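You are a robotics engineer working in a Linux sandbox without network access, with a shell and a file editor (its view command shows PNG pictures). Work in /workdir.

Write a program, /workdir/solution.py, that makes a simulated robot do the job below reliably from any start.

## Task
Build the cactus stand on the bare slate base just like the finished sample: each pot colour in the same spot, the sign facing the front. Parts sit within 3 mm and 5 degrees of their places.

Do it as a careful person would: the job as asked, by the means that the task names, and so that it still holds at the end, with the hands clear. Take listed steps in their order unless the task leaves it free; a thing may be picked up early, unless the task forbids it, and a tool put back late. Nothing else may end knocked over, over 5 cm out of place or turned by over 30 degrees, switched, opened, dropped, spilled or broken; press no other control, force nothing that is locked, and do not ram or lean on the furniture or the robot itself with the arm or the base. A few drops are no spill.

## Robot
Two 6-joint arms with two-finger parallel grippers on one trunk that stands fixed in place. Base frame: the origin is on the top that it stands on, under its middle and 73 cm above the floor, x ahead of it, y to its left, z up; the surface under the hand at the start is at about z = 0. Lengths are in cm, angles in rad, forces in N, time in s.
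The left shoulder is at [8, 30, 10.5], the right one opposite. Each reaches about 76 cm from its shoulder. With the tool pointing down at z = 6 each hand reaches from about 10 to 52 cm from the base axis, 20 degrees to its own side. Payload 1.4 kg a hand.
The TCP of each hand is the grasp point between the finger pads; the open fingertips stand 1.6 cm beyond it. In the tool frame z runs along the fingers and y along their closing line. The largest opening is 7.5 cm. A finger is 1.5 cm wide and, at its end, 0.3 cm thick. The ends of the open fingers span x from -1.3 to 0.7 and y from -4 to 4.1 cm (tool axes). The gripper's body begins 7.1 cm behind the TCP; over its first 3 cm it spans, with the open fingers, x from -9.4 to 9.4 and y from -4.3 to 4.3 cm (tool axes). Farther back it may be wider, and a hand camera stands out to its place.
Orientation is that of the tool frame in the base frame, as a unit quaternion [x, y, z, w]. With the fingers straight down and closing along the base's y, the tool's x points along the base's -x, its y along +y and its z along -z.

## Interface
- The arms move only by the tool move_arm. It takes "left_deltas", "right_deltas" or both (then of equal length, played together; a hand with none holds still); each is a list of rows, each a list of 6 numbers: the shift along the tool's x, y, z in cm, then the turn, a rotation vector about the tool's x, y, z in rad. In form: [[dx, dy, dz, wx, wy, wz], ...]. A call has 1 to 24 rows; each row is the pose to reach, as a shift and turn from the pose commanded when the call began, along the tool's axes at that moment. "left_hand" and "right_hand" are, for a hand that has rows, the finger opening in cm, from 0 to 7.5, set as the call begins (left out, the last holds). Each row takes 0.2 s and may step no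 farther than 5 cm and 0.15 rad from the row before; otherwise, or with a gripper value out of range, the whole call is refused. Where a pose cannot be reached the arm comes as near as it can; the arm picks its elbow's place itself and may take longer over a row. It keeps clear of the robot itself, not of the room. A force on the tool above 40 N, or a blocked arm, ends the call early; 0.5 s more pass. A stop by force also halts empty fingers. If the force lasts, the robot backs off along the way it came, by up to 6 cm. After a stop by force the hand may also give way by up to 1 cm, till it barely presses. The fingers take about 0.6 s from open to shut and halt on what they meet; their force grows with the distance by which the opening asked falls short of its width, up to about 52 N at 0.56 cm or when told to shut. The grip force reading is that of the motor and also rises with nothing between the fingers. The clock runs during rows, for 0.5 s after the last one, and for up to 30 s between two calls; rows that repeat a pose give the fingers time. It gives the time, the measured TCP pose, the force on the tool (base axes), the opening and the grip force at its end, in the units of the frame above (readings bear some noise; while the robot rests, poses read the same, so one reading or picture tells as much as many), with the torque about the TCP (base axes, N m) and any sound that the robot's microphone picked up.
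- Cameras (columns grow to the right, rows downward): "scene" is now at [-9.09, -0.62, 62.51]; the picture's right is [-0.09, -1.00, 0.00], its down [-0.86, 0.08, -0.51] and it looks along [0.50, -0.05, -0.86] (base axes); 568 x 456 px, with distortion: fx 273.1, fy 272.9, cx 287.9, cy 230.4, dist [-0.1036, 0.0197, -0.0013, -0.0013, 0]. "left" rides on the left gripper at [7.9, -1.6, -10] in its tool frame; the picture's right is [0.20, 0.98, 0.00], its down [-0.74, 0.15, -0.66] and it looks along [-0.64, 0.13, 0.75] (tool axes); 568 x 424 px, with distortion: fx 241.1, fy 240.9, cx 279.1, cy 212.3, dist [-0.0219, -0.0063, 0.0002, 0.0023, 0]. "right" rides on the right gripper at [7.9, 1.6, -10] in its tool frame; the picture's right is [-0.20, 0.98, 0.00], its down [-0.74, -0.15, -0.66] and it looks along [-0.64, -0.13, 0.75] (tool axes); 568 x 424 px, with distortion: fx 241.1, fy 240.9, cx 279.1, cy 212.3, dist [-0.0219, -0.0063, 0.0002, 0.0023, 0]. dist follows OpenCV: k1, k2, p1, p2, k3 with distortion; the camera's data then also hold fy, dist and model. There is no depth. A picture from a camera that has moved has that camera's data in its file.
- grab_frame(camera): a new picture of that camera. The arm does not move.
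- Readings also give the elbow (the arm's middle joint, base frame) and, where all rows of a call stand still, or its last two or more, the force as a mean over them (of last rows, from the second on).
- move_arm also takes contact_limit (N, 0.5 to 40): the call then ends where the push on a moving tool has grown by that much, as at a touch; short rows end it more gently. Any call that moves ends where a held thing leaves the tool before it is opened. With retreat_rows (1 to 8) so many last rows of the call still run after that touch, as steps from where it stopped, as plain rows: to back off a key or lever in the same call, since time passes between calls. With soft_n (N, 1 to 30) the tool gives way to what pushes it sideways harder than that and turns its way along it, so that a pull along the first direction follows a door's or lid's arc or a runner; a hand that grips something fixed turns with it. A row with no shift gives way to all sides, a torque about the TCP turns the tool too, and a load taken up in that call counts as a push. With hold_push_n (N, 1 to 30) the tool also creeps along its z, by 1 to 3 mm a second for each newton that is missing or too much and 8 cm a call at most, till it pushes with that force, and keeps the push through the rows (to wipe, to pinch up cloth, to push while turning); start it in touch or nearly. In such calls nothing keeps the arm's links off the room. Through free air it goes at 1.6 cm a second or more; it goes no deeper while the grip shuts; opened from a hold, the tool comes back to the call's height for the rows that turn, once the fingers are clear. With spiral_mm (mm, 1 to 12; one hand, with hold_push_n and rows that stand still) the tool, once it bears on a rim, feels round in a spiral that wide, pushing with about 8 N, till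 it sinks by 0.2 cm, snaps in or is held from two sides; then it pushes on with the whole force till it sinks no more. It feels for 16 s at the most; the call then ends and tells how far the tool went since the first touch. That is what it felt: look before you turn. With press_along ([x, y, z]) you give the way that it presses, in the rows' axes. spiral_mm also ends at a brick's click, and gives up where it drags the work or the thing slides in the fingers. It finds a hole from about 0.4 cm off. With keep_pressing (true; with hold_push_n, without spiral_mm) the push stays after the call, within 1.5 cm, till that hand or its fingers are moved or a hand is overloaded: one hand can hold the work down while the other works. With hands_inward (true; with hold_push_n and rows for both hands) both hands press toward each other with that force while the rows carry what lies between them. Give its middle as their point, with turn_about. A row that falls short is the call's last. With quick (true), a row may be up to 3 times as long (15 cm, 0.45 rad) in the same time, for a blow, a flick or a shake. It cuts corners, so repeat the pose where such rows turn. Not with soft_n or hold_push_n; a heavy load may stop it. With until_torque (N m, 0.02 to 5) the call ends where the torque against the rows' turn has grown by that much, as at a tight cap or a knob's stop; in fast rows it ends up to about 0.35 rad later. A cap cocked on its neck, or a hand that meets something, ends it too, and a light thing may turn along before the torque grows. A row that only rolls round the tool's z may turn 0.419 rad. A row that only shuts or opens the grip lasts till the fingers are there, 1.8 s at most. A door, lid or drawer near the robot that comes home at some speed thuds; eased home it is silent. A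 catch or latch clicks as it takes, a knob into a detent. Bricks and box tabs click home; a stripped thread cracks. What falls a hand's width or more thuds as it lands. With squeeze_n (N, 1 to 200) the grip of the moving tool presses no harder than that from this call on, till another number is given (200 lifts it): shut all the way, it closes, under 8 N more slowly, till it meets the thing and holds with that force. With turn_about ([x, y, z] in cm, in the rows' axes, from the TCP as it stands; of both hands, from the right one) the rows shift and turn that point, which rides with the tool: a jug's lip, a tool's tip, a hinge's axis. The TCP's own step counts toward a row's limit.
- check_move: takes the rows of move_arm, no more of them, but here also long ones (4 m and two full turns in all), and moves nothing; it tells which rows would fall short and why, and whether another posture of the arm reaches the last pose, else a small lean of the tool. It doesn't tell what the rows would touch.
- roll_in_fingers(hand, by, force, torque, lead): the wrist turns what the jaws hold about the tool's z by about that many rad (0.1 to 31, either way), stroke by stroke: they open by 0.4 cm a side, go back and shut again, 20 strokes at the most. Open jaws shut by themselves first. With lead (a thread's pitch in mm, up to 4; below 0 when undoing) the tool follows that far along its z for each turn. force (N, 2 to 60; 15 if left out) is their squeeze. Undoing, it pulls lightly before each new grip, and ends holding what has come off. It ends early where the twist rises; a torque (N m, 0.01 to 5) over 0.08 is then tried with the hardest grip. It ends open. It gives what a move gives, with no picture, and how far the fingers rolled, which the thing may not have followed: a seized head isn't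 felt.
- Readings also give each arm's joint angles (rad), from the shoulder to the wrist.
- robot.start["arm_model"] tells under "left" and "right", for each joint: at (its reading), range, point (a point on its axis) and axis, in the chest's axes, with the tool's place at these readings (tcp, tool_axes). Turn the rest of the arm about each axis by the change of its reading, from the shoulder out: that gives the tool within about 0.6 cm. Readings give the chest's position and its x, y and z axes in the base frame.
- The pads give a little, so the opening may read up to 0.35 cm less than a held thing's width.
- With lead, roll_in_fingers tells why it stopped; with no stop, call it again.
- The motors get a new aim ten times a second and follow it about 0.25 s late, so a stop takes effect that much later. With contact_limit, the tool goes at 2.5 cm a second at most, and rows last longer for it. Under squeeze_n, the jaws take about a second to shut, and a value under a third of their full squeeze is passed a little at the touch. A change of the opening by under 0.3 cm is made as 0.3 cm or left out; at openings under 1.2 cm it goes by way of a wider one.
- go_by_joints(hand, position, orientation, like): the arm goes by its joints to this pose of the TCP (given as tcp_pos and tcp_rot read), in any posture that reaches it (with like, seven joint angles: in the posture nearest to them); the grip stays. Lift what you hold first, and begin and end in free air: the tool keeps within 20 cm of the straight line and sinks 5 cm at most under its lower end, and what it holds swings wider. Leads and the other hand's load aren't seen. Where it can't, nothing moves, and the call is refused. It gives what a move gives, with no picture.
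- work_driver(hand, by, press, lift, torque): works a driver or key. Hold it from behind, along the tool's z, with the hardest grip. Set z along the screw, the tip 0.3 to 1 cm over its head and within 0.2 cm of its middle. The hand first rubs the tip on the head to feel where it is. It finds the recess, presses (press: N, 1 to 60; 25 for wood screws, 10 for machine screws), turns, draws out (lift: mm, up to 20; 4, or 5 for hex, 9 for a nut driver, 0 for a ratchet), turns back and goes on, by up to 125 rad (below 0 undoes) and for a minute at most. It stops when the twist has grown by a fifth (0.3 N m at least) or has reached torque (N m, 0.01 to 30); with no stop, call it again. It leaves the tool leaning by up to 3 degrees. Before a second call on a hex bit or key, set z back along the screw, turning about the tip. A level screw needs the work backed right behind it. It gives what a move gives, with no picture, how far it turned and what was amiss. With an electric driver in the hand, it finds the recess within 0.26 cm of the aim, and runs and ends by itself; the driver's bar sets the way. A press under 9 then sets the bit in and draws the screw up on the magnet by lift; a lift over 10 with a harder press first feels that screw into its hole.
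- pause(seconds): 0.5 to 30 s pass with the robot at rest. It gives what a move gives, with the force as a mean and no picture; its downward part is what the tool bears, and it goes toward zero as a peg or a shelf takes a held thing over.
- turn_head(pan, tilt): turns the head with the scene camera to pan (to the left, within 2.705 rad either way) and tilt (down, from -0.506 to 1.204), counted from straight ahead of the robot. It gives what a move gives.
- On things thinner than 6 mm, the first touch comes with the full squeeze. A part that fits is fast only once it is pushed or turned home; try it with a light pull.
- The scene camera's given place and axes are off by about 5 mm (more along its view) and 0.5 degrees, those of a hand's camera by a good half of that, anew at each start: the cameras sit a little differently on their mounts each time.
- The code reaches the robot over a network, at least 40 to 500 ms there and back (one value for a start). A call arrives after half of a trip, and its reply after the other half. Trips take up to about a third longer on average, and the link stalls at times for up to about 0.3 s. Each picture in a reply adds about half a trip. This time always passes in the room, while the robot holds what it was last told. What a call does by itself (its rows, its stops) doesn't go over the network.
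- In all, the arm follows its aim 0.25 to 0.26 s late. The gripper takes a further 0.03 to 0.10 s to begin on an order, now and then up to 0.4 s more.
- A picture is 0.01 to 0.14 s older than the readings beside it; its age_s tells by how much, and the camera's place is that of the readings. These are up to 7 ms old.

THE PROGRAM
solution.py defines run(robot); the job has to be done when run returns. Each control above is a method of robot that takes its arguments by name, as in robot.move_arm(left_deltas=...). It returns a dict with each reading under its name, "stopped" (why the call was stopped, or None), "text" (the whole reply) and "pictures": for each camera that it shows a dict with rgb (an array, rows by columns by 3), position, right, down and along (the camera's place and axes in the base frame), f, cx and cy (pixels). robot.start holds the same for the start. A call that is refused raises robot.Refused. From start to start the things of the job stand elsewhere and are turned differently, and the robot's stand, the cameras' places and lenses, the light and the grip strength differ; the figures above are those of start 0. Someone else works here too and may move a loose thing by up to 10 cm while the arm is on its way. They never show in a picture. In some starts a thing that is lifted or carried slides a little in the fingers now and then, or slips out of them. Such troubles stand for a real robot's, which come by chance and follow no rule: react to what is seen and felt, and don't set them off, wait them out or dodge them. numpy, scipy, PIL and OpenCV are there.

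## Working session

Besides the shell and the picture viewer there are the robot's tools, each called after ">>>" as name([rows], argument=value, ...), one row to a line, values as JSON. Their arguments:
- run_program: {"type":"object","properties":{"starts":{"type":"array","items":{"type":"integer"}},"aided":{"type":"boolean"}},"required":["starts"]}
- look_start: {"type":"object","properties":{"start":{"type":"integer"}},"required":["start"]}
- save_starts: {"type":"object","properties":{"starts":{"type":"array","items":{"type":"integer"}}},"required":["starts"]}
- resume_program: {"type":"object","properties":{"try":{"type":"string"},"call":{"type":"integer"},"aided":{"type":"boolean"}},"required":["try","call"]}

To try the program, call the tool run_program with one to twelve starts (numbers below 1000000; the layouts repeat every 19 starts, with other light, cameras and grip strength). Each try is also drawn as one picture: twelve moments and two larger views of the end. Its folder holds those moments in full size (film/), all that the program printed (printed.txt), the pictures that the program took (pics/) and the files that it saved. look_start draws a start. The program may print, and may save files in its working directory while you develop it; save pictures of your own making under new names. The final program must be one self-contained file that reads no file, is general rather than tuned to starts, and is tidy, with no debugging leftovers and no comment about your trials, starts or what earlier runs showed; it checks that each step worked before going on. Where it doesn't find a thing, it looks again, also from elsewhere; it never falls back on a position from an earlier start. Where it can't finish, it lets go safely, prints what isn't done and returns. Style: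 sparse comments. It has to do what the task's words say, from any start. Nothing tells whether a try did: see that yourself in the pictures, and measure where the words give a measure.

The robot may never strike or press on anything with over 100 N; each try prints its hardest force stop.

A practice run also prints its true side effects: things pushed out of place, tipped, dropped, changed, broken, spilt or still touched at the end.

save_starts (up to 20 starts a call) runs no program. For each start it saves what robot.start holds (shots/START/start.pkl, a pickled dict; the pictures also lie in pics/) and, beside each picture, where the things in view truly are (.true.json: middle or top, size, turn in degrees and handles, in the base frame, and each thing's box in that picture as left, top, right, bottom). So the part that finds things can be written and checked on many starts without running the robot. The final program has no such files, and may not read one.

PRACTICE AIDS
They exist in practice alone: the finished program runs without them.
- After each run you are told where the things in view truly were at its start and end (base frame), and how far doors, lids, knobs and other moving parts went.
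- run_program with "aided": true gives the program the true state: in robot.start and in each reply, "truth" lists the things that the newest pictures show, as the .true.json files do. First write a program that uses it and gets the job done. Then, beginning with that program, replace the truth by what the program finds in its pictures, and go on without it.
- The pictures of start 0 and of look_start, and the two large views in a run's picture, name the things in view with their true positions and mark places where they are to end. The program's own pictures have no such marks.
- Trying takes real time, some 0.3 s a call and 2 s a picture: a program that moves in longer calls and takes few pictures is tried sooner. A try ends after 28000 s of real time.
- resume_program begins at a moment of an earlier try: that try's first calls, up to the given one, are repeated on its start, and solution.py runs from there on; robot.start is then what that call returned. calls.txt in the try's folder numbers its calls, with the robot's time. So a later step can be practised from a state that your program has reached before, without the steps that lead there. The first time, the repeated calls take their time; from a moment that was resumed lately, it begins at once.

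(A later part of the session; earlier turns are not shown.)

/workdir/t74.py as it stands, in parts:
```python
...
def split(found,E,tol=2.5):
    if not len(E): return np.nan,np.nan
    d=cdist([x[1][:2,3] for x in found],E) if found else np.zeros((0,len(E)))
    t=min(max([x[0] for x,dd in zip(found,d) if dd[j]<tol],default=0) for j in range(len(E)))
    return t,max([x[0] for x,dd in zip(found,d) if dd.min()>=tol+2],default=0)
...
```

>>> run_program(starts=[254,268,269,270,271,272,273,274,276,277,278])

```text
start 254: the program ran to its end; ended at 1007 s after 757 calls; force stops 0; side effects: none; picture: runs/053_start254/film.png
truly, at the start (base frame, cm): bare slate base middle [30.6, -9.1, 0.8], turned -85.0 degrees; stepped side panel middle [44.8, 9.5, 7.2], turned -90.0 degrees; stepped side panel middle [44.8, 4.5, 7.2], turned -90.0 degrees; plant shelf board middle [13.9, 6.2, 0.4], turned 106.0 degrees; plant shelf board middle [23.7, 12.3, 0.4], turned -72.0 degrees; plant shelf board middle [44.6, 14.5, 0.4], turned 11.0 degrees; red-potted cactus middle [13.9, -16.7, 1.5], turned -63.0 degrees; pink-potted cactus middle [17.9, -23.9, 2.3], turned -74.0 degrees; yellow-potted cactus middle [26.2, -26.3, 1.7], turned -76.0 degrees; blue-potted cactus middle [26.0, -32.1, 1.5], turned -62.0 degrees; black-potted cactus middle [40.1, -22.4, 2.3], turned -63.0 degrees; white-potted cactus middle [33.8, -22.2, 2.0], turned -79.0 degrees; little shop sign middle [41.5, -7.5, 1.7], turned -90.0 degrees; white eaves frame middle [42.3, 25.5, 0.4], turned -90.0 degrees; gold finial middle [41.6, 35.5, 1.3], turned 90.0 degrees; finished sample stand middle [48.6, -35.6, 7.5], turned -126.0 degrees
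truly, at the end (base frame, cm): bare slate base middle [30.6, -9.0, 0.8], turned -85.0 degrees; stepped side panel middle [30.7, -3.2, 7.5], turned -85.0 degrees; stepped side panel middle [31.8, -14.7, 7.5], turned -85.0 degrees; plant shelf board middle [33.7, -8.7, 8.8], turned 95.0 degrees; plant shelf board middle [30.5, -9.0, 6.4], turned -85.0 degrees; plant shelf board middle [27.3, -9.3, 4.0], turned -84.0 degrees; red-potted cactus middle [30.8, -11.5, 7.8], turned -73.0 degrees; pink-potted cactus middle [33.4, -6.3, 11.0], turned -9.0 degrees; yellow-potted cactus middle [27.5, -11.8, 5.6], turned -57.0 degrees; blue-potted cactus middle [27.1, -7.0, 5.4], turned 36.0 degrees; black-potted cactus middle [33.9, -11.1, 11.0], turned -69.0 degrees; white-potted cactus middle [30.4, -6.7, 8.3], turned -88.0 degrees; little shop sign middle [36.0, -8.5, 13.6], turned -85.0 degrees; brick plinth middle [29.5, 42.0, 1.0], turned -90.0 degrees; green cactus kit middle [24.3, -43.0, 0.9], turned -88.0 degrees; brown mailer left lid wing middle [28.3, -60.5, 0.2], turned to 0.0 degrees (shut 90.0, open 0.0)
truly, parts that move: brown mailer left lid wing turns from 90 (shut) to 0 (open) degrees: 0 at the start, 0 to 0 on the way, 0 at the end; brown mailer left back ear turns from 90 (shut) to 0 (open) degrees: 0 at the start, 0 to 0 on the way, 0 at the end; brown mailer left inner wall turns from 90 (shut) to 0 (open) degrees: 0 at the start, 0 to 0 on the way, 0 at the end
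low left pot: the pot 7 isn't where it was
The stand is built.

start 268: the program ran to its end; ended at 970 s after 789 calls; force stops 0; side effects: none; picture: runs/053_start268/film.png
truly, at the start (base frame, cm): bare slate base middle [31.4, -9.5, 0.8], turned -96.0 degrees; stepped side panel middle [44.8, 9.5, 7.2], turned -90.0 degrees; stepped side panel middle [44.8, 4.5, 7.2], turned -90.0 degrees; plant shelf board middle [13.7, -12.2, 0.4], turned 118.0 degrees; plant shelf board middle [19.2, 8.7, 0.4], turned 24.0 degrees; plant shelf board middle [35.2, 8.5, 0.4], turned 81.0 degrees; red-potted cactus middle [23.0, -21.3, 1.5], turned 26.0 degrees; pink-potted cactus middle [15.7, -27.6, 2.3], turned -71.0 degrees; yellow-potted cactus middle [26.9, -25.3, 1.7], turned -81.0 degrees; blue-potted cactus middle [27.0, -30.3, 1.5], turned -64.0 degrees; black-potted cactus middle [39.5, -23.8, 2.3], turned 99.0 degrees; white-potted cactus middle [45.7, -24.3, 2.0], turned 165.0 degrees; little shop sign middle [41.5, -7.5, 1.7], turned -90.0 degrees; white eaves frame middle [42.3, 25.5, 0.4], turned -90.0 degrees; gold finial middle [41.6, 35.5, 1.3], turned 90.0 degrees; glazed roof middle [27.3, 26.0, 3.2], turned -90.0 degrees
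truly, at the end (base frame, cm): bare slate base middle [31.4, -9.5, 0.8], turned -96.0 degrees; stepped side panel middle [32.6, -3.8, 7.5], turned -96.0 degrees; stepped side panel middle [31.3, -15.3, 7.5], turned -96.0 degrees; plant shelf board middle [34.4, -9.8, 8.8], turned 83.0 degrees; plant shelf board middle [31.2, -9.5, 6.4], turned 84.0 degrees; plant shelf board middle [28.0, -9.1, 4.0], turned 84.0 degrees; red-potted cactus middle [30.9, -11.8, 7.8], turned 25.0 degrees; pink-potted cactus middle [34.7, -7.5, 11.0], turned -45.0 degrees; yellow-potted cactus middle [27.7, -11.5, 5.6], turned -78.0 degrees; blue-potted cactus middle [28.2, -6.7, 5.4], turned -101.0 degrees; black-potted cactus middle [34.1, -12.2, 11.0], turned 84.0 degrees; white-potted cactus middle [31.5, -7.1, 8.3], turned 150.0 degrees; little shop sign middle [36.8, -10.1, 13.6], turned -96.0 degrees; brick plinth middle [29.5, 42.0, 1.0], turned -90.0 degrees; green cactus kit middle [24.3, -43.0, 0.9], turned -88.0 degrees; orange crate kit middle [32.3, -43.0, 0.9], turned -88.0 degrees
truly, parts that move: brown mailer left lid wing turns from 90 (shut) to 0 (open) degrees: 0 at the start, 0 to 0 on the way, 0 at the end
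middle board: the board 2 isn't where it was
The stand is built.

start 269: the program ran to its end; ended at 1023 s after 680 calls; force stops 0; side effects: none; picture: runs/053_start269/film.png
truly, at the start (base frame, cm): bare slate base middle [29.0, -9.6, 0.8], turned -100.0 degrees; stepped side panel middle [44.8, 9.5, 7.2], turned -90.0 degrees; stepped side panel middle [44.8, 4.5, 7.2], turned -90.0 degrees; plant shelf board middle [8.9, 9.6, 0.4], turned -85.0 degrees; plant shelf board middle [14.0, -14.9, 0.4], turned 121.0 degrees; plant shelf board middle [29.5, 4.9, 0.4], turned 25.0 degrees; red-potted cactus middle [24.4, -22.3, 1.5], turned -85.0 degrees; pink-potted cactus middle [15.7, -25.9, 2.3], turned -175.0 degrees; yellow-potted cactus middle [32.5, -21.3, 1.7], turned -99.0 degrees; blue-potted cactus middle [25.7, -32.1, 1.5], turned -42.0 degrees; black-potted cactus middle [37.5, -23.9, 2.3], turned -40.0 degrees; white-potted cactus middle [23.4, -27.8, 2.0], turned -159.0 degrees; little shop sign middle [41.5, -7.5, 1.7], turned -90.0 degrees; white eaves frame middle [42.3, 25.5, 0.4], turned -90.0 degrees; gold finial middle [41.6, 35.5, 1.3], turned 90.0 degrees; glazed roof middle [27.3, 26.0, 3.2], turned -90.0 degrees
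truly, at the end (base frame, cm): bare slate base middle [29.0, -9.6, 0.8], turned -100.0 degrees; stepped side panel middle [30.7, -4.0, 7.5], turned -100.0 degrees; stepped side panel middle [28.6, -15.4, 7.5], turned -100.0 degrees; plant shelf board middle [32.0, -10.1, 8.8], turned -100.0 degrees; plant shelf board middle [25.8, -9.0, 4.0], turned 80.0 degrees; plant shelf board middle [28.9, -9.6, 6.4], turned 80.0 degrees; red-potted cactus middle [28.5, -11.9, 7.8], turned -88.0 degrees; pink-potted cactus middle [32.4, -7.8, 11.0], turned 177.0 degrees; yellow-potted cactus middle [25.4, -11.4, 5.6], turned -169.0 degrees; blue-potted cactus middle [26.2, -6.7, 5.4], turned -20.0 degrees; black-potted cactus middle [31.6, -12.5, 11.0], turned -64.0 degrees; white-potted cactus middle [29.3, -7.2, 8.3], turned -139.0 degrees; little shop sign middle [34.4, -10.5, 13.6], turned -100.0 degrees; green cactus kit middle [24.3, -43.0, 0.9], turned -88.0 degrees; brick plinth middle [29.5, 42.0, 1.0], turned -90.0 degrees; orange crate kit middle [32.3, -43.0, 0.9], turned -88.0 degrees
truly, parts that move: brown mailer left lid wing turns from 90 (shut) to 0 (open) degrees: 0 at the start, 0 to 0 on the way, 0 at the end
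The stand is built.

start 270: the program ran to its end; ended at 919 s after 703 calls; force stops 0; side effects: none; picture: runs/053_start270/film.png
truly, at the start (base frame, cm): bare slate base middle [28.7, -5.8, 0.8], turned -101.0 degrees; stepped side panel middle [44.8, 14.5, 7.2], turned -90.0 degrees; stepped side panel middle [44.8, 9.5, 7.2], turned -90.0 degrees; plant shelf board middle [15.7, -2.6, 0.4], turned 83.0 degrees; plant shelf board middle [28.4, 16.8, 0.4], turned -101.0 degrees; plant shelf board middle [35.5, 12.1, 0.4], turned -94.0 degrees; red-potted cactus middle [33.7, -19.3, 1.5], turned -86.0 degrees; pink-potted cactus middle [18.4, -21.1, 2.3], turned 81.0 degrees; yellow-potted cactus middle [17.8, -15.5, 1.7], turned -66.0 degrees; blue-potted cactus middle [27.4, -26.9, 1.5], turned -85.0 degrees; black-potted cactus middle [39.4, -13.9, 2.3], turned -38.0 degrees; white-potted cactus middle [46.8, -15.1, 2.0], turned -51.0 degrees; little shop sign middle [41.5, -2.5, 1.7], turned -90.0 degrees; white eaves frame middle [42.3, 30.5, 0.4], turned -90.0 degrees; finished sample stand middle [47.4, -30.9, 7.5], turned -95.0 degrees; gold finial middle [41.6, 40.5, 1.3], turned 90.0 degrees
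truly, at the end (base frame, cm): bare slate base middle [28.7, -5.8, 0.8], turned -101.0 degrees; stepped side panel middle [30.4, -0.2, 7.5], turned -101.0 degrees; stepped side panel middle [28.2, -11.6, 7.5], turned -101.0 degrees; plant shelf board middle [31.7, -6.3, 8.8], turned 80.0 degrees; plant shelf board middle [25.4, -5.2, 4.0], turned -101.0 degrees; plant shelf board middle [28.5, -5.8, 6.4], turned -101.0 degrees; red-potted cactus middle [28.1, -8.2, 7.8], turned -116.0 degrees; pink-potted cactus middle [32.1, -4.0, 11.0], turned 75.0 degrees; yellow-potted cactus middle [24.9, -7.6, 5.6], turned -97.0 degrees; blue-potted cactus middle [25.8, -2.9, 5.4], turned -81.0 degrees; black-potted cactus middle [31.2, -8.7, 11.0], turned -104.0 degrees; white-potted cactus middle [28.9, -3.4, 8.3], turned -83.0 degrees; little shop sign middle [34.0, -6.8, 13.6], turned -101.0 degrees; brick plinth middle [29.5, 47.0, 1.0], turned -90.0 degrees; brown mailer left lid wing middle [28.3, -55.5, 0.2], turned to 0.0 degrees (shut 90.0, open 0.0); brown mailer left back ear middle [19.5, -54.5, 0.2], turned to 0.0 degrees (shut 90.0, open 0.0)
truly, parts that move: brown mailer left lid wing turns from 90 (shut) to 0 (open) degrees: 0 at the start, 0 to 0 on the way, 0 at the end; brown mailer left back ear turns from 90 (shut) to 0 (open) degrees: 0 at the start, 0 to 0 on the way, 0 at the end; brown mailer left inner wall turns from 90 (shut) to 0 (open) degrees: 0 at the start, 0 to 0 on the way, 0 at the end
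The stand is built.

start 271: the program ran to its end; ended at 1018 s after 749 calls; force stops 0; side effects: none; picture: runs/053_start271/film.png
truly, at the start (base frame, cm): bare slate base middle [29.6, -11.2, 0.8], turned -90.0 degrees; stepped side panel middle [44.8, 9.5, 7.2], turned -90.0 degrees; stepped side panel middle [44.8, 4.5, 7.2], turned -90.0 degrees; plant shelf board middle [9.1, -7.2, 0.4], turned -81.0 degrees; plant shelf board middle [24.2, 5.8, 0.4], turned -73.0 degrees; plant shelf board middle [33.9, 5.7, 0.4], turned -104.0 degrees; red-potted cactus middle [18.2, -17.7, 1.5], turned -25.0 degrees; pink-potted cactus middle [13.0, -20.6, 2.3], turned -91.0 degrees; yellow-potted cactus middle [30.5, -22.2, 1.7], turned -7.0 degrees; blue-potted cactus middle [22.7, -30.4, 1.5], turned -25.0 degrees; black-potted cactus middle [36.2, -22.0, 2.3], turned -61.0 degrees; white-potted cactus middle [35.3, -28.1, 2.0], turned -46.0 degrees; little shop sign middle [41.5, -7.5, 1.7], turned -90.0 degrees; white eaves frame middle [42.3, 25.5, 0.4], turned -90.0 degrees; gold finial middle [41.6, 35.5, 1.3], turned 90.0 degrees; finished sample stand middle [48.0, -27.3, 7.5], turned -106.0 degrees
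truly, at the end (base frame, cm): bare slate base middle [29.6, -11.2, 0.8], turned -90.0 degrees; stepped side panel middle [30.2, -5.4, 7.5], turned -90.0 degrees; stepped side panel middle [30.2, -17.0, 7.5], turned -90.0 degrees; plant shelf board middle [26.2, -11.2, 4.0], turned -90.0 degrees; plant shelf board middle [32.6, -11.2, 8.8], turned -90.0 degrees; plant shelf board middle [29.5, -11.2, 6.4], turned -90.0 degrees; red-potted cactus middle [29.4, -13.6, 7.8], turned -39.0 degrees; pink-potted cactus middle [32.7, -8.8, 11.0], turned -142.0 degrees; yellow-potted cactus middle [26.2, -13.6, 5.6], turned -74.0 degrees; blue-potted cactus middle [26.2, -8.8, 5.4], turned 15.0 degrees; black-potted cactus middle [32.6, -13.6, 11.0], turned -147.0 degrees; white-potted cactus middle [29.5, -8.8, 8.3], turned -49.0 degrees; little shop sign middle [35.0, -11.2, 13.6], turned -90.0 degrees; green cactus kit middle [24.3, -43.0, 0.9], turned -88.0 degrees; orange crate kit middle [32.3, -43.0, 0.9], turned -88.0 degrees; brick plinth middle [29.5, 42.0, 1.0], turned -90.0 degrees
truly, parts that move: brown mailer left lid wing turns from 90 (shut) to 0 (open) degrees: 0 at the start, 0 to 0 on the way, 0 at the end; brown mailer left inner wall turns from 90 (shut) to 0 (open) degrees: 0 at the start, 0 to 0 on the way, 0 at the end
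The stand is built.

start 272: the program ran to its end; ended at 993 s after 740 calls; force stops 0; side effects: none; picture: runs/053_start272/film.png
truly, at the start (base frame, cm): bare slate base middle [31.0, -8.4, 0.8], turned -99.0 degrees; stepped side panel middle [44.8, 9.5, 7.2], turned -90.0 degrees; stepped side panel middle [44.8, 4.5, 7.2], turned -90.0 degrees; plant shelf board middle [10.2, 7.8, 0.4], turned -8.0 degrees; plant shelf board middle [13.6, -8.8, 0.4], turned 74.0 degrees; plant shelf board middle [44.0, 14.5, 0.4], turned -175.0 degrees; red-potted cactus middle [24.6, -23.5, 1.5], turned -107.0 degrees; pink-potted cactus middle [20.6, -14.9, 2.3], turned -171.0 degrees; yellow-potted cactus middle [29.7, -25.5, 1.7], turned -73.0 degrees; blue-potted cactus middle [17.0, -20.4, 1.5], turned -39.0 degrees; black-potted cactus middle [34.9, -23.7, 2.3], turned -44.0 degrees; white-potted cactus middle [28.3, -33.4, 2.0], turned -27.0 degrees; little shop sign middle [41.5, -7.5, 1.7], turned -90.0 degrees; white eaves frame middle [42.3, 25.5, 0.4], turned -90.0 degrees; finished sample stand middle [45.7, -34.4, 7.5], turned -102.0 degrees; gold finial middle [41.6, 35.5, 1.3], turned 90.0 degrees
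truly, at the end (base frame, cm): bare slate base middle [31.1, -8.4, 0.8], turned -99.0 degrees; stepped side panel middle [32.6, -2.8, 7.5], turned -99.0 degrees; stepped side panel middle [30.7, -14.2, 7.5], turned -99.0 degrees; plant shelf board middle [30.9, -8.4, 6.4], turned 80.0 degrees; plant shelf board middle [34.1, -8.9, 8.8], turned 80.0 degrees; plant shelf board middle [27.8, -7.9, 4.0], turned 80.0 degrees; red-potted cactus middle [30.5, -10.8, 7.8], turned -118.0 degrees; pink-potted cactus middle [34.4, -6.6, 11.0], turned 139.0 degrees; yellow-potted cactus middle [27.3, -10.3, 5.6], turned -95.0 degrees; blue-potted cactus middle [28.1, -5.5, 5.4], turned 29.0 degrees; black-potted cactus middle [33.6, -11.3, 11.0], turned -66.0 degrees; white-potted cactus middle [31.3, -6.1, 8.3], turned -20.0 degrees; little shop sign middle [36.4, -9.3, 13.6], turned -100.0 degrees; green cactus kit middle [24.3, -43.0, 0.9], turned -88.0 degrees; brick plinth middle [29.5, 42.0, 1.0], turned -90.0 degrees; orange crate kit middle [32.3, -43.0, 0.9], turned -88.0 degrees
truly, parts that move: brown mailer left lid wing turns from 90 (shut) to 0 (open) degrees: 0 at the start, 0 to 0 on the way, 0 at the end
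The stand is built.

start 273: the program ran to its end; ended at 1059 s after 731 calls; force stops 0; side effects: none; picture: runs/053_start273/film.png
truly, at the start (base frame, cm): bare slate base middle [30.6, -9.1, 0.8], turned -85.0 degrees; stepped side panel middle [44.8, 9.5, 7.2], turned -90.0 degrees; stepped side panel middle [44.8, 4.5, 7.2], turned -90.0 degrees; plant shelf board middle [13.9, 6.2, 0.4], turned 106.0 degrees; plant shelf board middle [23.7, 12.3, 0.4], turned -72.0 degrees; plant shelf board middle [44.6, 14.5, 0.4], turned 11.0 degrees; red-potted cactus middle [13.9, -16.7, 1.5], turned -63.0 degrees; pink-potted cactus middle [17.9, -23.9, 2.3], turned -74.0 degrees; yellow-potted cactus middle [26.2, -26.3, 1.7], turned -76.0 degrees; blue-potted cactus middle [26.0, -32.1, 1.5], turned -62.0 degrees; black-potted cactus middle [40.1, -22.4, 2.3], turned -63.0 degrees; white-potted cactus middle [33.8, -22.2, 2.0], turned -79.0 degrees; little shop sign middle [41.5, -7.5, 1.7], turned -90.0 degrees; white eaves frame middle [42.3, 25.5, 0.4], turned -90.0 degrees; gold finial middle [41.6, 35.5, 1.3], turned 90.0 degrees; finished sample stand middle [48.6, -35.6, 7.5], turned -126.0 degrees
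truly, at the end (base frame, cm): bare slate base middle [30.6, -9.0, 0.8], turned -85.0 degrees; stepped side panel middle [30.7, -3.2, 7.5], turned -85.0 degrees; stepped side panel middle [31.8, -14.7, 7.5], turned -85.0 degrees; plant shelf board middle [33.7, -8.7, 8.8], turned 96.0 degrees; plant shelf board middle [30.5, -9.1, 6.4], turned -84.0 degrees; plant shelf board middle [27.3, -9.4, 4.0], turned -85.0 degrees; red-potted cactus middle [30.7, -11.5, 7.8], turned -74.0 degrees; pink-potted cactus middle [33.5, -6.4, 11.0], turned -175.0 degrees; yellow-potted cactus middle [27.5, -11.8, 5.6], turned -60.0 degrees; blue-potted cactus middle [27.0, -7.0, 5.4], turned -30.0 degrees; black-potted cactus middle [33.9, -11.1, 11.0], turned -71.0 degrees; white-potted cactus middle [30.3, -6.7, 8.3], turned -89.0 degrees; little shop sign middle [36.0, -8.5, 13.6], turned -85.0 degrees; brick plinth middle [29.5, 42.0, 1.0], turned -90.0 degrees; green cactus kit middle [24.3, -43.0, 0.9], turned -88.0 degrees; brown mailer left lid wing middle [28.3, -60.5, 0.2], turned to 0.0 degrees (shut 90.0, open 0.0)
truly, parts that move: brown mailer left lid wing turns from 90 (shut) to 0 (open) degrees: 0 at the start, 0 to 0 on the way, 0 at the end; brown mailer left back ear turns from 90 (shut) to 0 (open) degrees: 0 at the start, 0 to 0 on the way, 0 at the end
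The stand is built.

start 274: the program ran to its end; ended at 1031 s after 747 calls; force stops 0; side effects: none; picture: runs/053_start274/film.png
truly, at the start (base frame, cm): bare slate base middle [30.1, -5.9, 0.8], turned -93.0 degrees; stepped side panel middle [44.8, 14.5, 7.2], turned -90.0 degrees; stepped side panel middle [44.8, 9.5, 7.2], turned -90.0 degrees; plant shelf board middle [13.3, 14.0, 0.4], turned 178.0 degrees; plant shelf board middle [17.3, -5.7, 0.4], turned -101.0 degrees; plant shelf board middle [29.6, 10.9, 0.4], turned -146.0 degrees; red-potted cactus middle [23.0, -16.8, 1.5], turned -68.0 degrees; pink-potted cactus middle [11.8, -20.2, 2.3], turned -81.0 degrees; yellow-potted cactus middle [28.4, -17.6, 1.7], turned -58.0 degrees; blue-potted cactus middle [22.7, -21.3, 1.5], turned -73.0 degrees; black-potted cactus middle [37.1, -19.2, 2.3], turned -74.0 degrees; white-potted cactus middle [35.5, -25.6, 2.0], turned -55.0 degrees; little shop sign middle [41.5, -2.5, 1.7], turned -90.0 degrees; white eaves frame middle [42.3, 30.5, 0.4], turned -90.0 degrees; gold finial middle [41.6, 40.5, 1.3], turned 90.0 degrees; glazed roof middle [27.3, 31.0, 3.2], turned -90.0 degrees
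truly, at the end (base frame, cm): bare slate base middle [30.1, -5.9, 0.8], turned -93.0 degrees; stepped side panel middle [31.0, -0.1, 7.5], turned -93.0 degrees; stepped side panel middle [30.4, -11.7, 7.5], turned -93.0 degrees; plant shelf board middle [26.7, -5.7, 4.0], turned 87.0 degrees; plant shelf board middle [33.2, -6.0, 8.8], turned -93.0 degrees; plant shelf board middle [30.0, -5.9, 6.4], turned 87.0 degrees; red-potted cactus middle [29.8, -8.3, 7.8], turned -86.0 degrees; pink-potted cactus middle [33.3, -3.7, 11.0], turned -114.0 degrees; yellow-potted cactus middle [26.6, -8.1, 5.6], turned -86.0 degrees; blue-potted cactus middle [26.8, -3.3, 5.4], turned -70.0 degrees; black-potted cactus middle [33.1, -8.5, 11.0], turned -96.0 degrees; white-potted cactus middle [30.1, -3.5, 8.3], turned -65.0 degrees; little shop sign middle [35.5, -6.1, 13.6], turned -93.0 degrees; brick plinth middle [29.5, 47.0, 1.0], turned -90.0 degrees; brown mailer left lid wing middle [28.3, -55.5, 0.2], turned to 0.0 degrees (shut 90.0, open 0.0); brown mailer left back ear middle [19.5, -54.5, 0.2], turned to 0.0 degrees (shut 90.0, open 0.0)
truly, parts that move: brown mailer left lid wing turns from 90 (shut) to 0 (open) degrees: 0 at the start, 0 to 0 on the way, 0 at the end; brown mailer left back ear turns from 90 (shut) to 0 (open) degrees: 0 at the start, 0 to 0 on the way, 0 at the end
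The stand is built.

start 276: the program ran to its end; ended at 869 s after 686 calls; force stops 0; side effects: none; picture: runs/053_start276/film.png
truly, at the start (base frame, cm): bare slate base middle [29.6, -8.3, 0.8], turned -84.0 degrees; stepped side panel middle [44.8, 9.5, 7.2], turned -90.0 degrees; stepped side panel middle [44.8, 4.5, 7.2], turned -90.0 degrees; plant shelf board middle [10.5, -14.9, 0.4], turned 119.0 degrees; plant shelf board middle [13.8, -2.3, 0.4], turned -3.0 degrees; plant shelf board middle [24.1, 8.6, 0.4], turned 79.0 degrees; red-potted cactus middle [24.2, -22.6, 1.5], turned 85.0 degrees; pink-potted cactus middle [18.0, -17.5, 2.3], turned -78.0 degrees; yellow-potted cactus middle [29.2, -19.7, 1.7], turned -74.0 degrees; blue-potted cactus middle [32.5, -31.0, 1.5], turned -100.0 degrees; black-potted cactus middle [35.0, -20.9, 2.3], turned 148.0 degrees; white-potted cactus middle [24.7, -31.4, 2.0], turned -54.0 degrees; little shop sign middle [41.5, -7.5, 1.7], turned -90.0 degrees; white eaves frame middle [42.3, 25.5, 0.4], turned -90.0 degrees; gold finial middle [41.6, 35.5, 1.3], turned 90.0 degrees; finished sample stand middle [50.8, -32.8, 7.5], turned -122.0 degrees
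truly, at the end (base frame, cm): bare slate base middle [29.6, -8.3, 0.8], turned -84.0 degrees; stepped side panel middle [29.6, -2.5, 7.5], turned -84.0 degrees; stepped side panel middle [30.8, -14.1, 7.5], turned -84.0 degrees; plant shelf board middle [26.3, -8.7, 4.0], turned 96.0 degrees; plant shelf board middle [32.6, -8.1, 8.8], turned -84.0 degrees; plant shelf board middle [29.4, -8.4, 6.4], turned 96.0 degrees; red-potted cactus middle [29.6, -10.7, 7.8], turned 97.0 degrees; pink-potted cactus middle [32.3, -5.7, 11.0], turned -89.0 degrees; yellow-potted cactus middle [26.4, -11.1, 5.6], turned -94.0 degrees; blue-potted cactus middle [26.0, -6.4, 5.4], turned -94.0 degrees; black-potted cactus middle [32.8, -10.4, 11.0], turned 138.0 degrees; white-potted cactus middle [29.3, -6.0, 8.3], turned -15.0 degrees; little shop sign middle [35.0, -7.8, 13.6], turned -84.0 degrees; green cactus kit middle [24.3, -43.0, 0.9], turned -88.0 degrees; brick plinth middle [29.5, 42.0, 1.0], turned -90.0 degrees; orange crate kit middle [32.3, -43.0, 0.9], turned -88.0 degrees
truly, parts that move: brown mailer left lid wing turns from 90 (shut) to 0 (open) degrees: 0 at the start, 0 to 0 on the way, 0 at the end
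The stand is built.

start 277: the program ran to its end; ended at 1012 s after 737 calls; force stops 0; side effects: none; picture: runs/053_start277/film.png
truly, at the start (base frame, cm): bare slate base middle [31.5, -10.8, 0.8], turned -84.0 degrees; stepped side panel middle [44.8, 9.5, 7.2], turned -90.0 degrees; stepped side panel middle [44.8, 4.5, 7.2], turned -90.0 degrees; plant shelf board middle [25.7, 6.2, 0.4], turned 61.0 degrees; plant shelf board middle [35.0, 9.6, 0.4], turned 94.0 degrees; plant shelf board middle [12.7, -2.7, 0.4], turned 127.0 degrees; red-potted cactus middle [12.5, -14.1, 1.5], turned 113.0 degrees; pink-potted cactus middle [14.0, -27.1, 2.3], turned -71.0 degrees; yellow-potted cactus middle [17.0, -22.7, 1.7], turned -82.0 degrees; blue-potted cactus middle [41.9, -22.9, 1.5], turned -78.0 degrees; black-potted cactus middle [43.1, -18.7, 2.3], turned -22.0 degrees; white-potted cactus middle [23.2, -30.6, 2.0], turned -6.0 degrees; little shop sign middle [41.5, -7.5, 1.7], turned -90.0 degrees; white eaves frame middle [42.3, 25.5, 0.4], turned -90.0 degrees; gold finial middle [41.6, 35.5, 1.3], turned 90.0 degrees; finished sample stand middle [46.0, -36.2, 7.5], turned -109.0 degrees
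truly, at the end (base frame, cm): bare slate base middle [31.5, -10.8, 0.8], turned -84.0 degrees; stepped side panel middle [31.5, -4.9, 7.5], turned -84.0 degrees; stepped side panel middle [32.6, -16.5, 7.5], turned -84.0 degrees; plant shelf board middle [34.5, -10.5, 8.8], turned 95.0 degrees; plant shelf board middle [31.3, -10.8, 6.4], turned 95.0 degrees; plant shelf board middle [28.1, -11.1, 4.0], turned 95.0 degrees; red-potted cactus middle [31.5, -13.2, 7.8], turned 89.0 degrees; pink-potted cactus middle [34.2, -8.1, 11.0], turned -17.0 degrees; yellow-potted cactus middle [28.3, -13.6, 5.6], turned 165.0 degrees; blue-potted cactus middle [27.8, -8.7, 5.4], turned -93.0 degrees; black-potted cactus middle [34.7, -12.9, 11.0], turned -54.0 degrees; white-potted cactus middle [31.0, -8.4, 8.3], turned 39.0 degrees; little shop sign middle [36.8, -10.2, 13.6], turned -84.0 degrees; green cactus kit middle [24.3, -43.0, 0.9], turned -88.0 degrees; brick plinth middle [29.5, 42.0, 1.0], turned -90.0 degrees; orange crate kit middle [32.3, -43.0, 0.9], turned -88.0 degrees
truly, parts that move: brown mailer left lid wing turns from 90 (shut) to 0 (open) degrees: 0 at the start, 0 to 0 on the way, 0 at the end
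The stand is built.

start 278: the program ran to its end; ended at 942 s after 779 calls; force stops 0; side effects: none; picture: runs/053_start278/film.png
truly, at the start (base frame, cm): bare slate base middle [30.6, -10.1, 0.8], turned -91.0 degrees; stepped side panel middle [44.8, 9.5, 7.2], turned -90.0 degrees; stepped side panel middle [44.8, 4.5, 7.2], turned -90.0 degrees; plant shelf board middle [13.4, 0.7, 0.4], turned 24.0 degrees; plant shelf board middle [25.9, 11.3, 0.4], turned -75.0 degrees; plant shelf board middle [35.2, 6.8, 0.4], turned -85.0 degrees; red-potted cactus middle [10.8, -12.5, 1.5], turned -93.0 degrees; pink-potted cactus middle [16.9, -19.2, 2.3], turned -62.0 degrees; yellow-potted cactus middle [17.3, -11.0, 1.7], turned -79.0 degrees; blue-potted cactus middle [23.3, -31.5, 1.5], turned -80.0 degrees; black-potted cactus middle [42.0, -18.5, 2.3], turned -29.0 degrees; white-potted cactus middle [47.5, -17.4, 2.0], turned -74.0 degrees; little shop sign middle [41.5, -7.5, 1.7], turned -90.0 degrees; white eaves frame middle [42.3, 25.5, 0.4], turned -90.0 degrees; gold finial middle [41.6, 35.5, 1.3], turned 90.0 degrees; finished sample stand middle [48.3, -30.3, 7.5], turned -77.0 degrees
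truly, at the end (base frame, cm): bare slate base middle [30.7, -10.1, 0.8], turned -91.0 degrees; stepped side panel middle [31.4, -4.3, 7.5], turned -91.0 degrees; stepped side panel middle [31.1, -15.9, 7.5], turned -91.0 degrees; plant shelf board middle [30.5, -10.1, 6.4], turned 89.0 degrees; plant shelf board middle [33.7, -10.1, 8.8], turned -91.0 degrees; plant shelf board middle [27.3, -10.0, 4.0], turned -91.0 degrees; red-potted cactus middle [30.4, -12.5, 7.8], turned -147.0 degrees; pink-potted cactus middle [33.7, -7.7, 11.0], turned -75.0 degrees; yellow-potted cactus middle [27.2, -12.4, 5.6], turned -125.0 degrees; blue-potted cactus middle [27.3, -7.6, 5.4], turned -47.0 degrees; black-potted cactus middle [33.6, -12.5, 11.0], turned -68.0 degrees; white-potted cactus middle [30.5, -7.7, 8.3], turned -102.0 degrees; little shop sign middle [36.1, -10.1, 13.6], turned -91.0 degrees; green cactus kit middle [24.3, -43.0, 0.9], turned -88.0 degrees; orange crate kit middle [32.3, -43.0, 0.9], turned -88.0 degrees; brick plinth middle [29.5, 42.0, 1.0], turned -90.0 degrees
truly, parts that move: brown mailer left lid wing turns from 90 (shut) to 0 (open) degrees: 0 at the start, 0 to 0 on the way, 0 at the end; brown mailer left inner wall turns from 90 (shut) to 0 (open) degrees: 0 at the start, 0 to 0 on the way, 0 at the end
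The stand is built.
```

```bash
cd /workdir; cat chk.py; python chk.py <<'E'
254 30.6 -9.0 -85 30.8 -11.5 33.4 -6.3 27.5 -11.8 27.1 -7.0 33.9 -11.1 30.4 -6.7 36.0 -8.5
268 31.4 -9.5 -96 30.9 -11.8 34.7 -7.5 27.7 -11.5 28.2 -6.7 34.1 -12.2 31.5 -7.1 36.8 -10.1
269 29.0 -9.6 -100 28.5 -11.9 32.4 -7.8 25.4 -11.4 26.2 -6.7 31.6 -12.5 29.3 -7.2 34.4 -10.5
270 28.7 -5.8 -101 28.1 -8.2 32.1 -4.0 24.9 -7.6 25.8 -2.9 31.2 -8.7 28.9 -3.4 34.0 -6.8
271 29.6 -11.2 -90 29.4 -13.6 32.7 -8.8 26.2 -13.6 26.2 -8.8 32.6 -13.6 29.5 -8.8 35.0 -11.2
272 31.1 -8.4 -99 30.5 -10.8 34.4 -6.6 27.3 -10.3 28.1 -5.5 33.6 -11.3 31.3 -6.1 36.4 -9.3
273 30.6 -9.0 -85 30.7 -11.5 33.5 -6.4 27.5 -11.8 27.0 -7.0 33.9 -11.1 30.3 -6.7 36.0 -8.5
274 30.1 -5.9 -93 29.8 -8.3 33.3 -3.7 26.6 -8.1 26.8 -3.3 33.1 -8.5 30.1 -3.5 35.5 -6.1
276 29.6 -8.3 -84 29.6 -10.7 32.3 -5.7 26.4 -11.1 26.0 -6.4 32.8 -10.4 29.3 -6.0 35.0 -7.8
277 31.5 -10.8 -84 31.5 -13.2 34.2 -8.1 28.3 -13.6 27.8 -8.7 34.7 -12.9 31.0 -8.4 36.8 -10.2
278 30.7 -10.1 -91 30.4 -12.5 33.7 -7.7 27.2 -12.4 27.3 -7.6 33.6 -12.5 30.5 -7.7 36.1 -10.1
E
cmp solution.py final_053.py && echo same; grep -n "open(\|DEBUG\|imwrite\|pickle" solution.py
python - <<'E'
import cv2,glob,numpy as np,os
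ims=[]
for d in sorted(glob.glob('/workdir/runs/053_start*')):
    fs=sorted(glob.glob(d+'/pics/*.png'),key=lambda f:int(os.path.basename(f).split('_')[0]))
    im=cv2.resize(cv2.imread(fs[-1]),(475,355))[::-1,::-1].copy(); cv2.putText(im,d[-3:],(4,22),0,0.8,(0,255,255),2); ims.append(im)
ims.append(np.zeros_like(ims[0]))
cv2.imwrite('/tmp/end053.png',np.vstack([np.hstack(ims[i:i+4]) for i in (0,4,8)]))
E
```

```text
import sys,numpy as np
# line: start bx by turn  then x y pairs: panelL panelR  low mid top  red pink yellow blue black white  sign
N=[(.6,5.8),(.6,-5.8),(-3.33,0),(-.13,0),(3.07,0),(-.13,-2.4),(3.07,2.4),(-3.33,-2.4),(-3.33,2.4),(3.07,-2.4),(-.13,2.4),(5.4,0)]
for l in sys.stdin:
    v=list(map(float,l.split()))
    if not v: continue
    P=np.array(v[4:]).reshape(-1,2); n=np.array(N[-len(P):])
    def off(a):
        a=np.radians(a+90); return np.linalg.norm((P-v[1:3])@np.array([[np.cos(a),-np.sin(a)],[np.sin(a),np.cos(a)]])-n,axis=1)
    print(int(v[0]),off(v[3]).round(2))
254 [0.16 0.06 0.12 0.1  0.04 0.16 0.04]
268 [0.14 0.07 0.14 0.15 0.1  0.02 0.05]
269 [0.06 0.05 0.1  0.08 0.01 0.02 0.09]
270 [0.07 0.08 0.11 0.13 0.07 0.13 0.03]
271 [0.07 0.03 0.07 0.07 0.07 0.03 0.  ]
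272 [0.11 0.14 0.14 0.09 0.16 0.1  0.06]
273 [0.1  0.08 0.12 0.12 0.04 0.09 0.04]
274 [0.05 0.04 0.05 0.1  0.07 0.01 0.08]
276 [0.12 0.15 0.15 0.14 0.11 0.11 0.07]
277 [0.12 0.1  0.15 0.15 0.11 0.12 0.08]
278 [0.13 0.12 0.14 0.12 0.14 0.11 0.09]
same
```

View /tmp/end053.png

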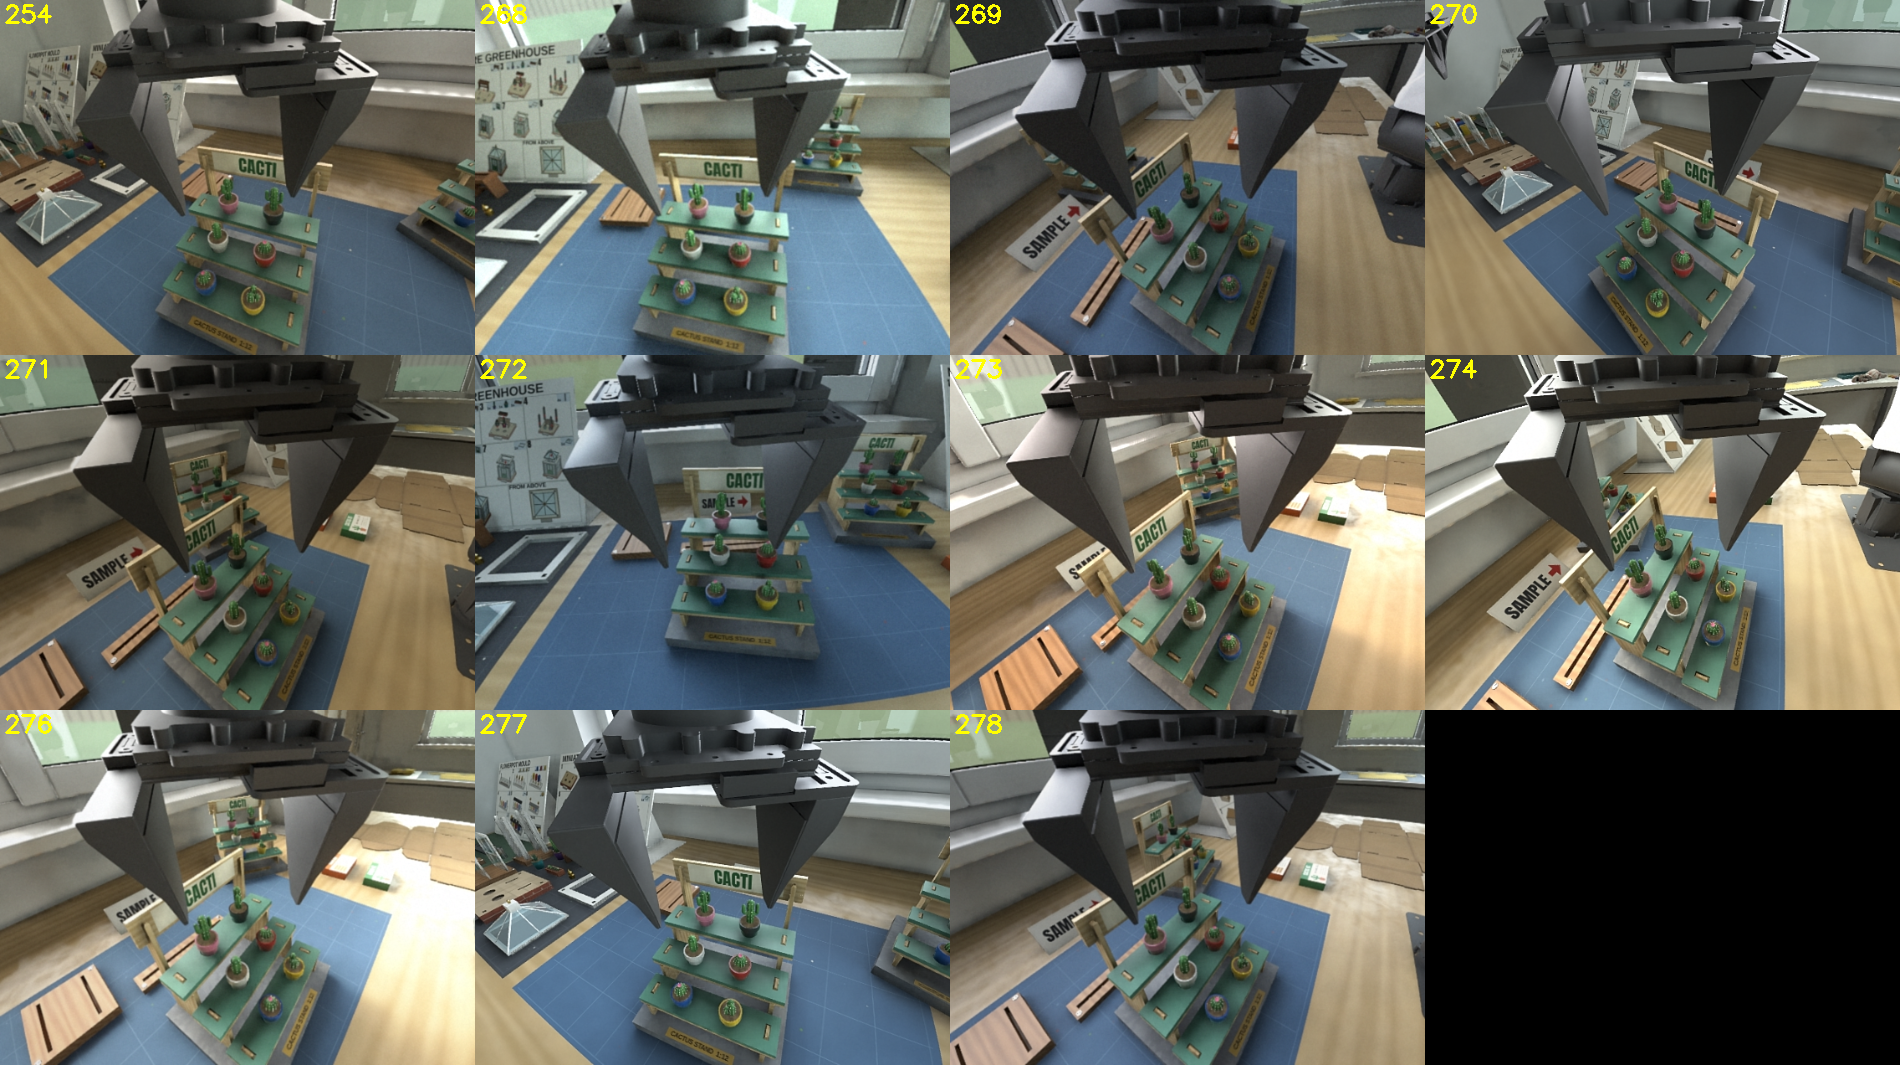

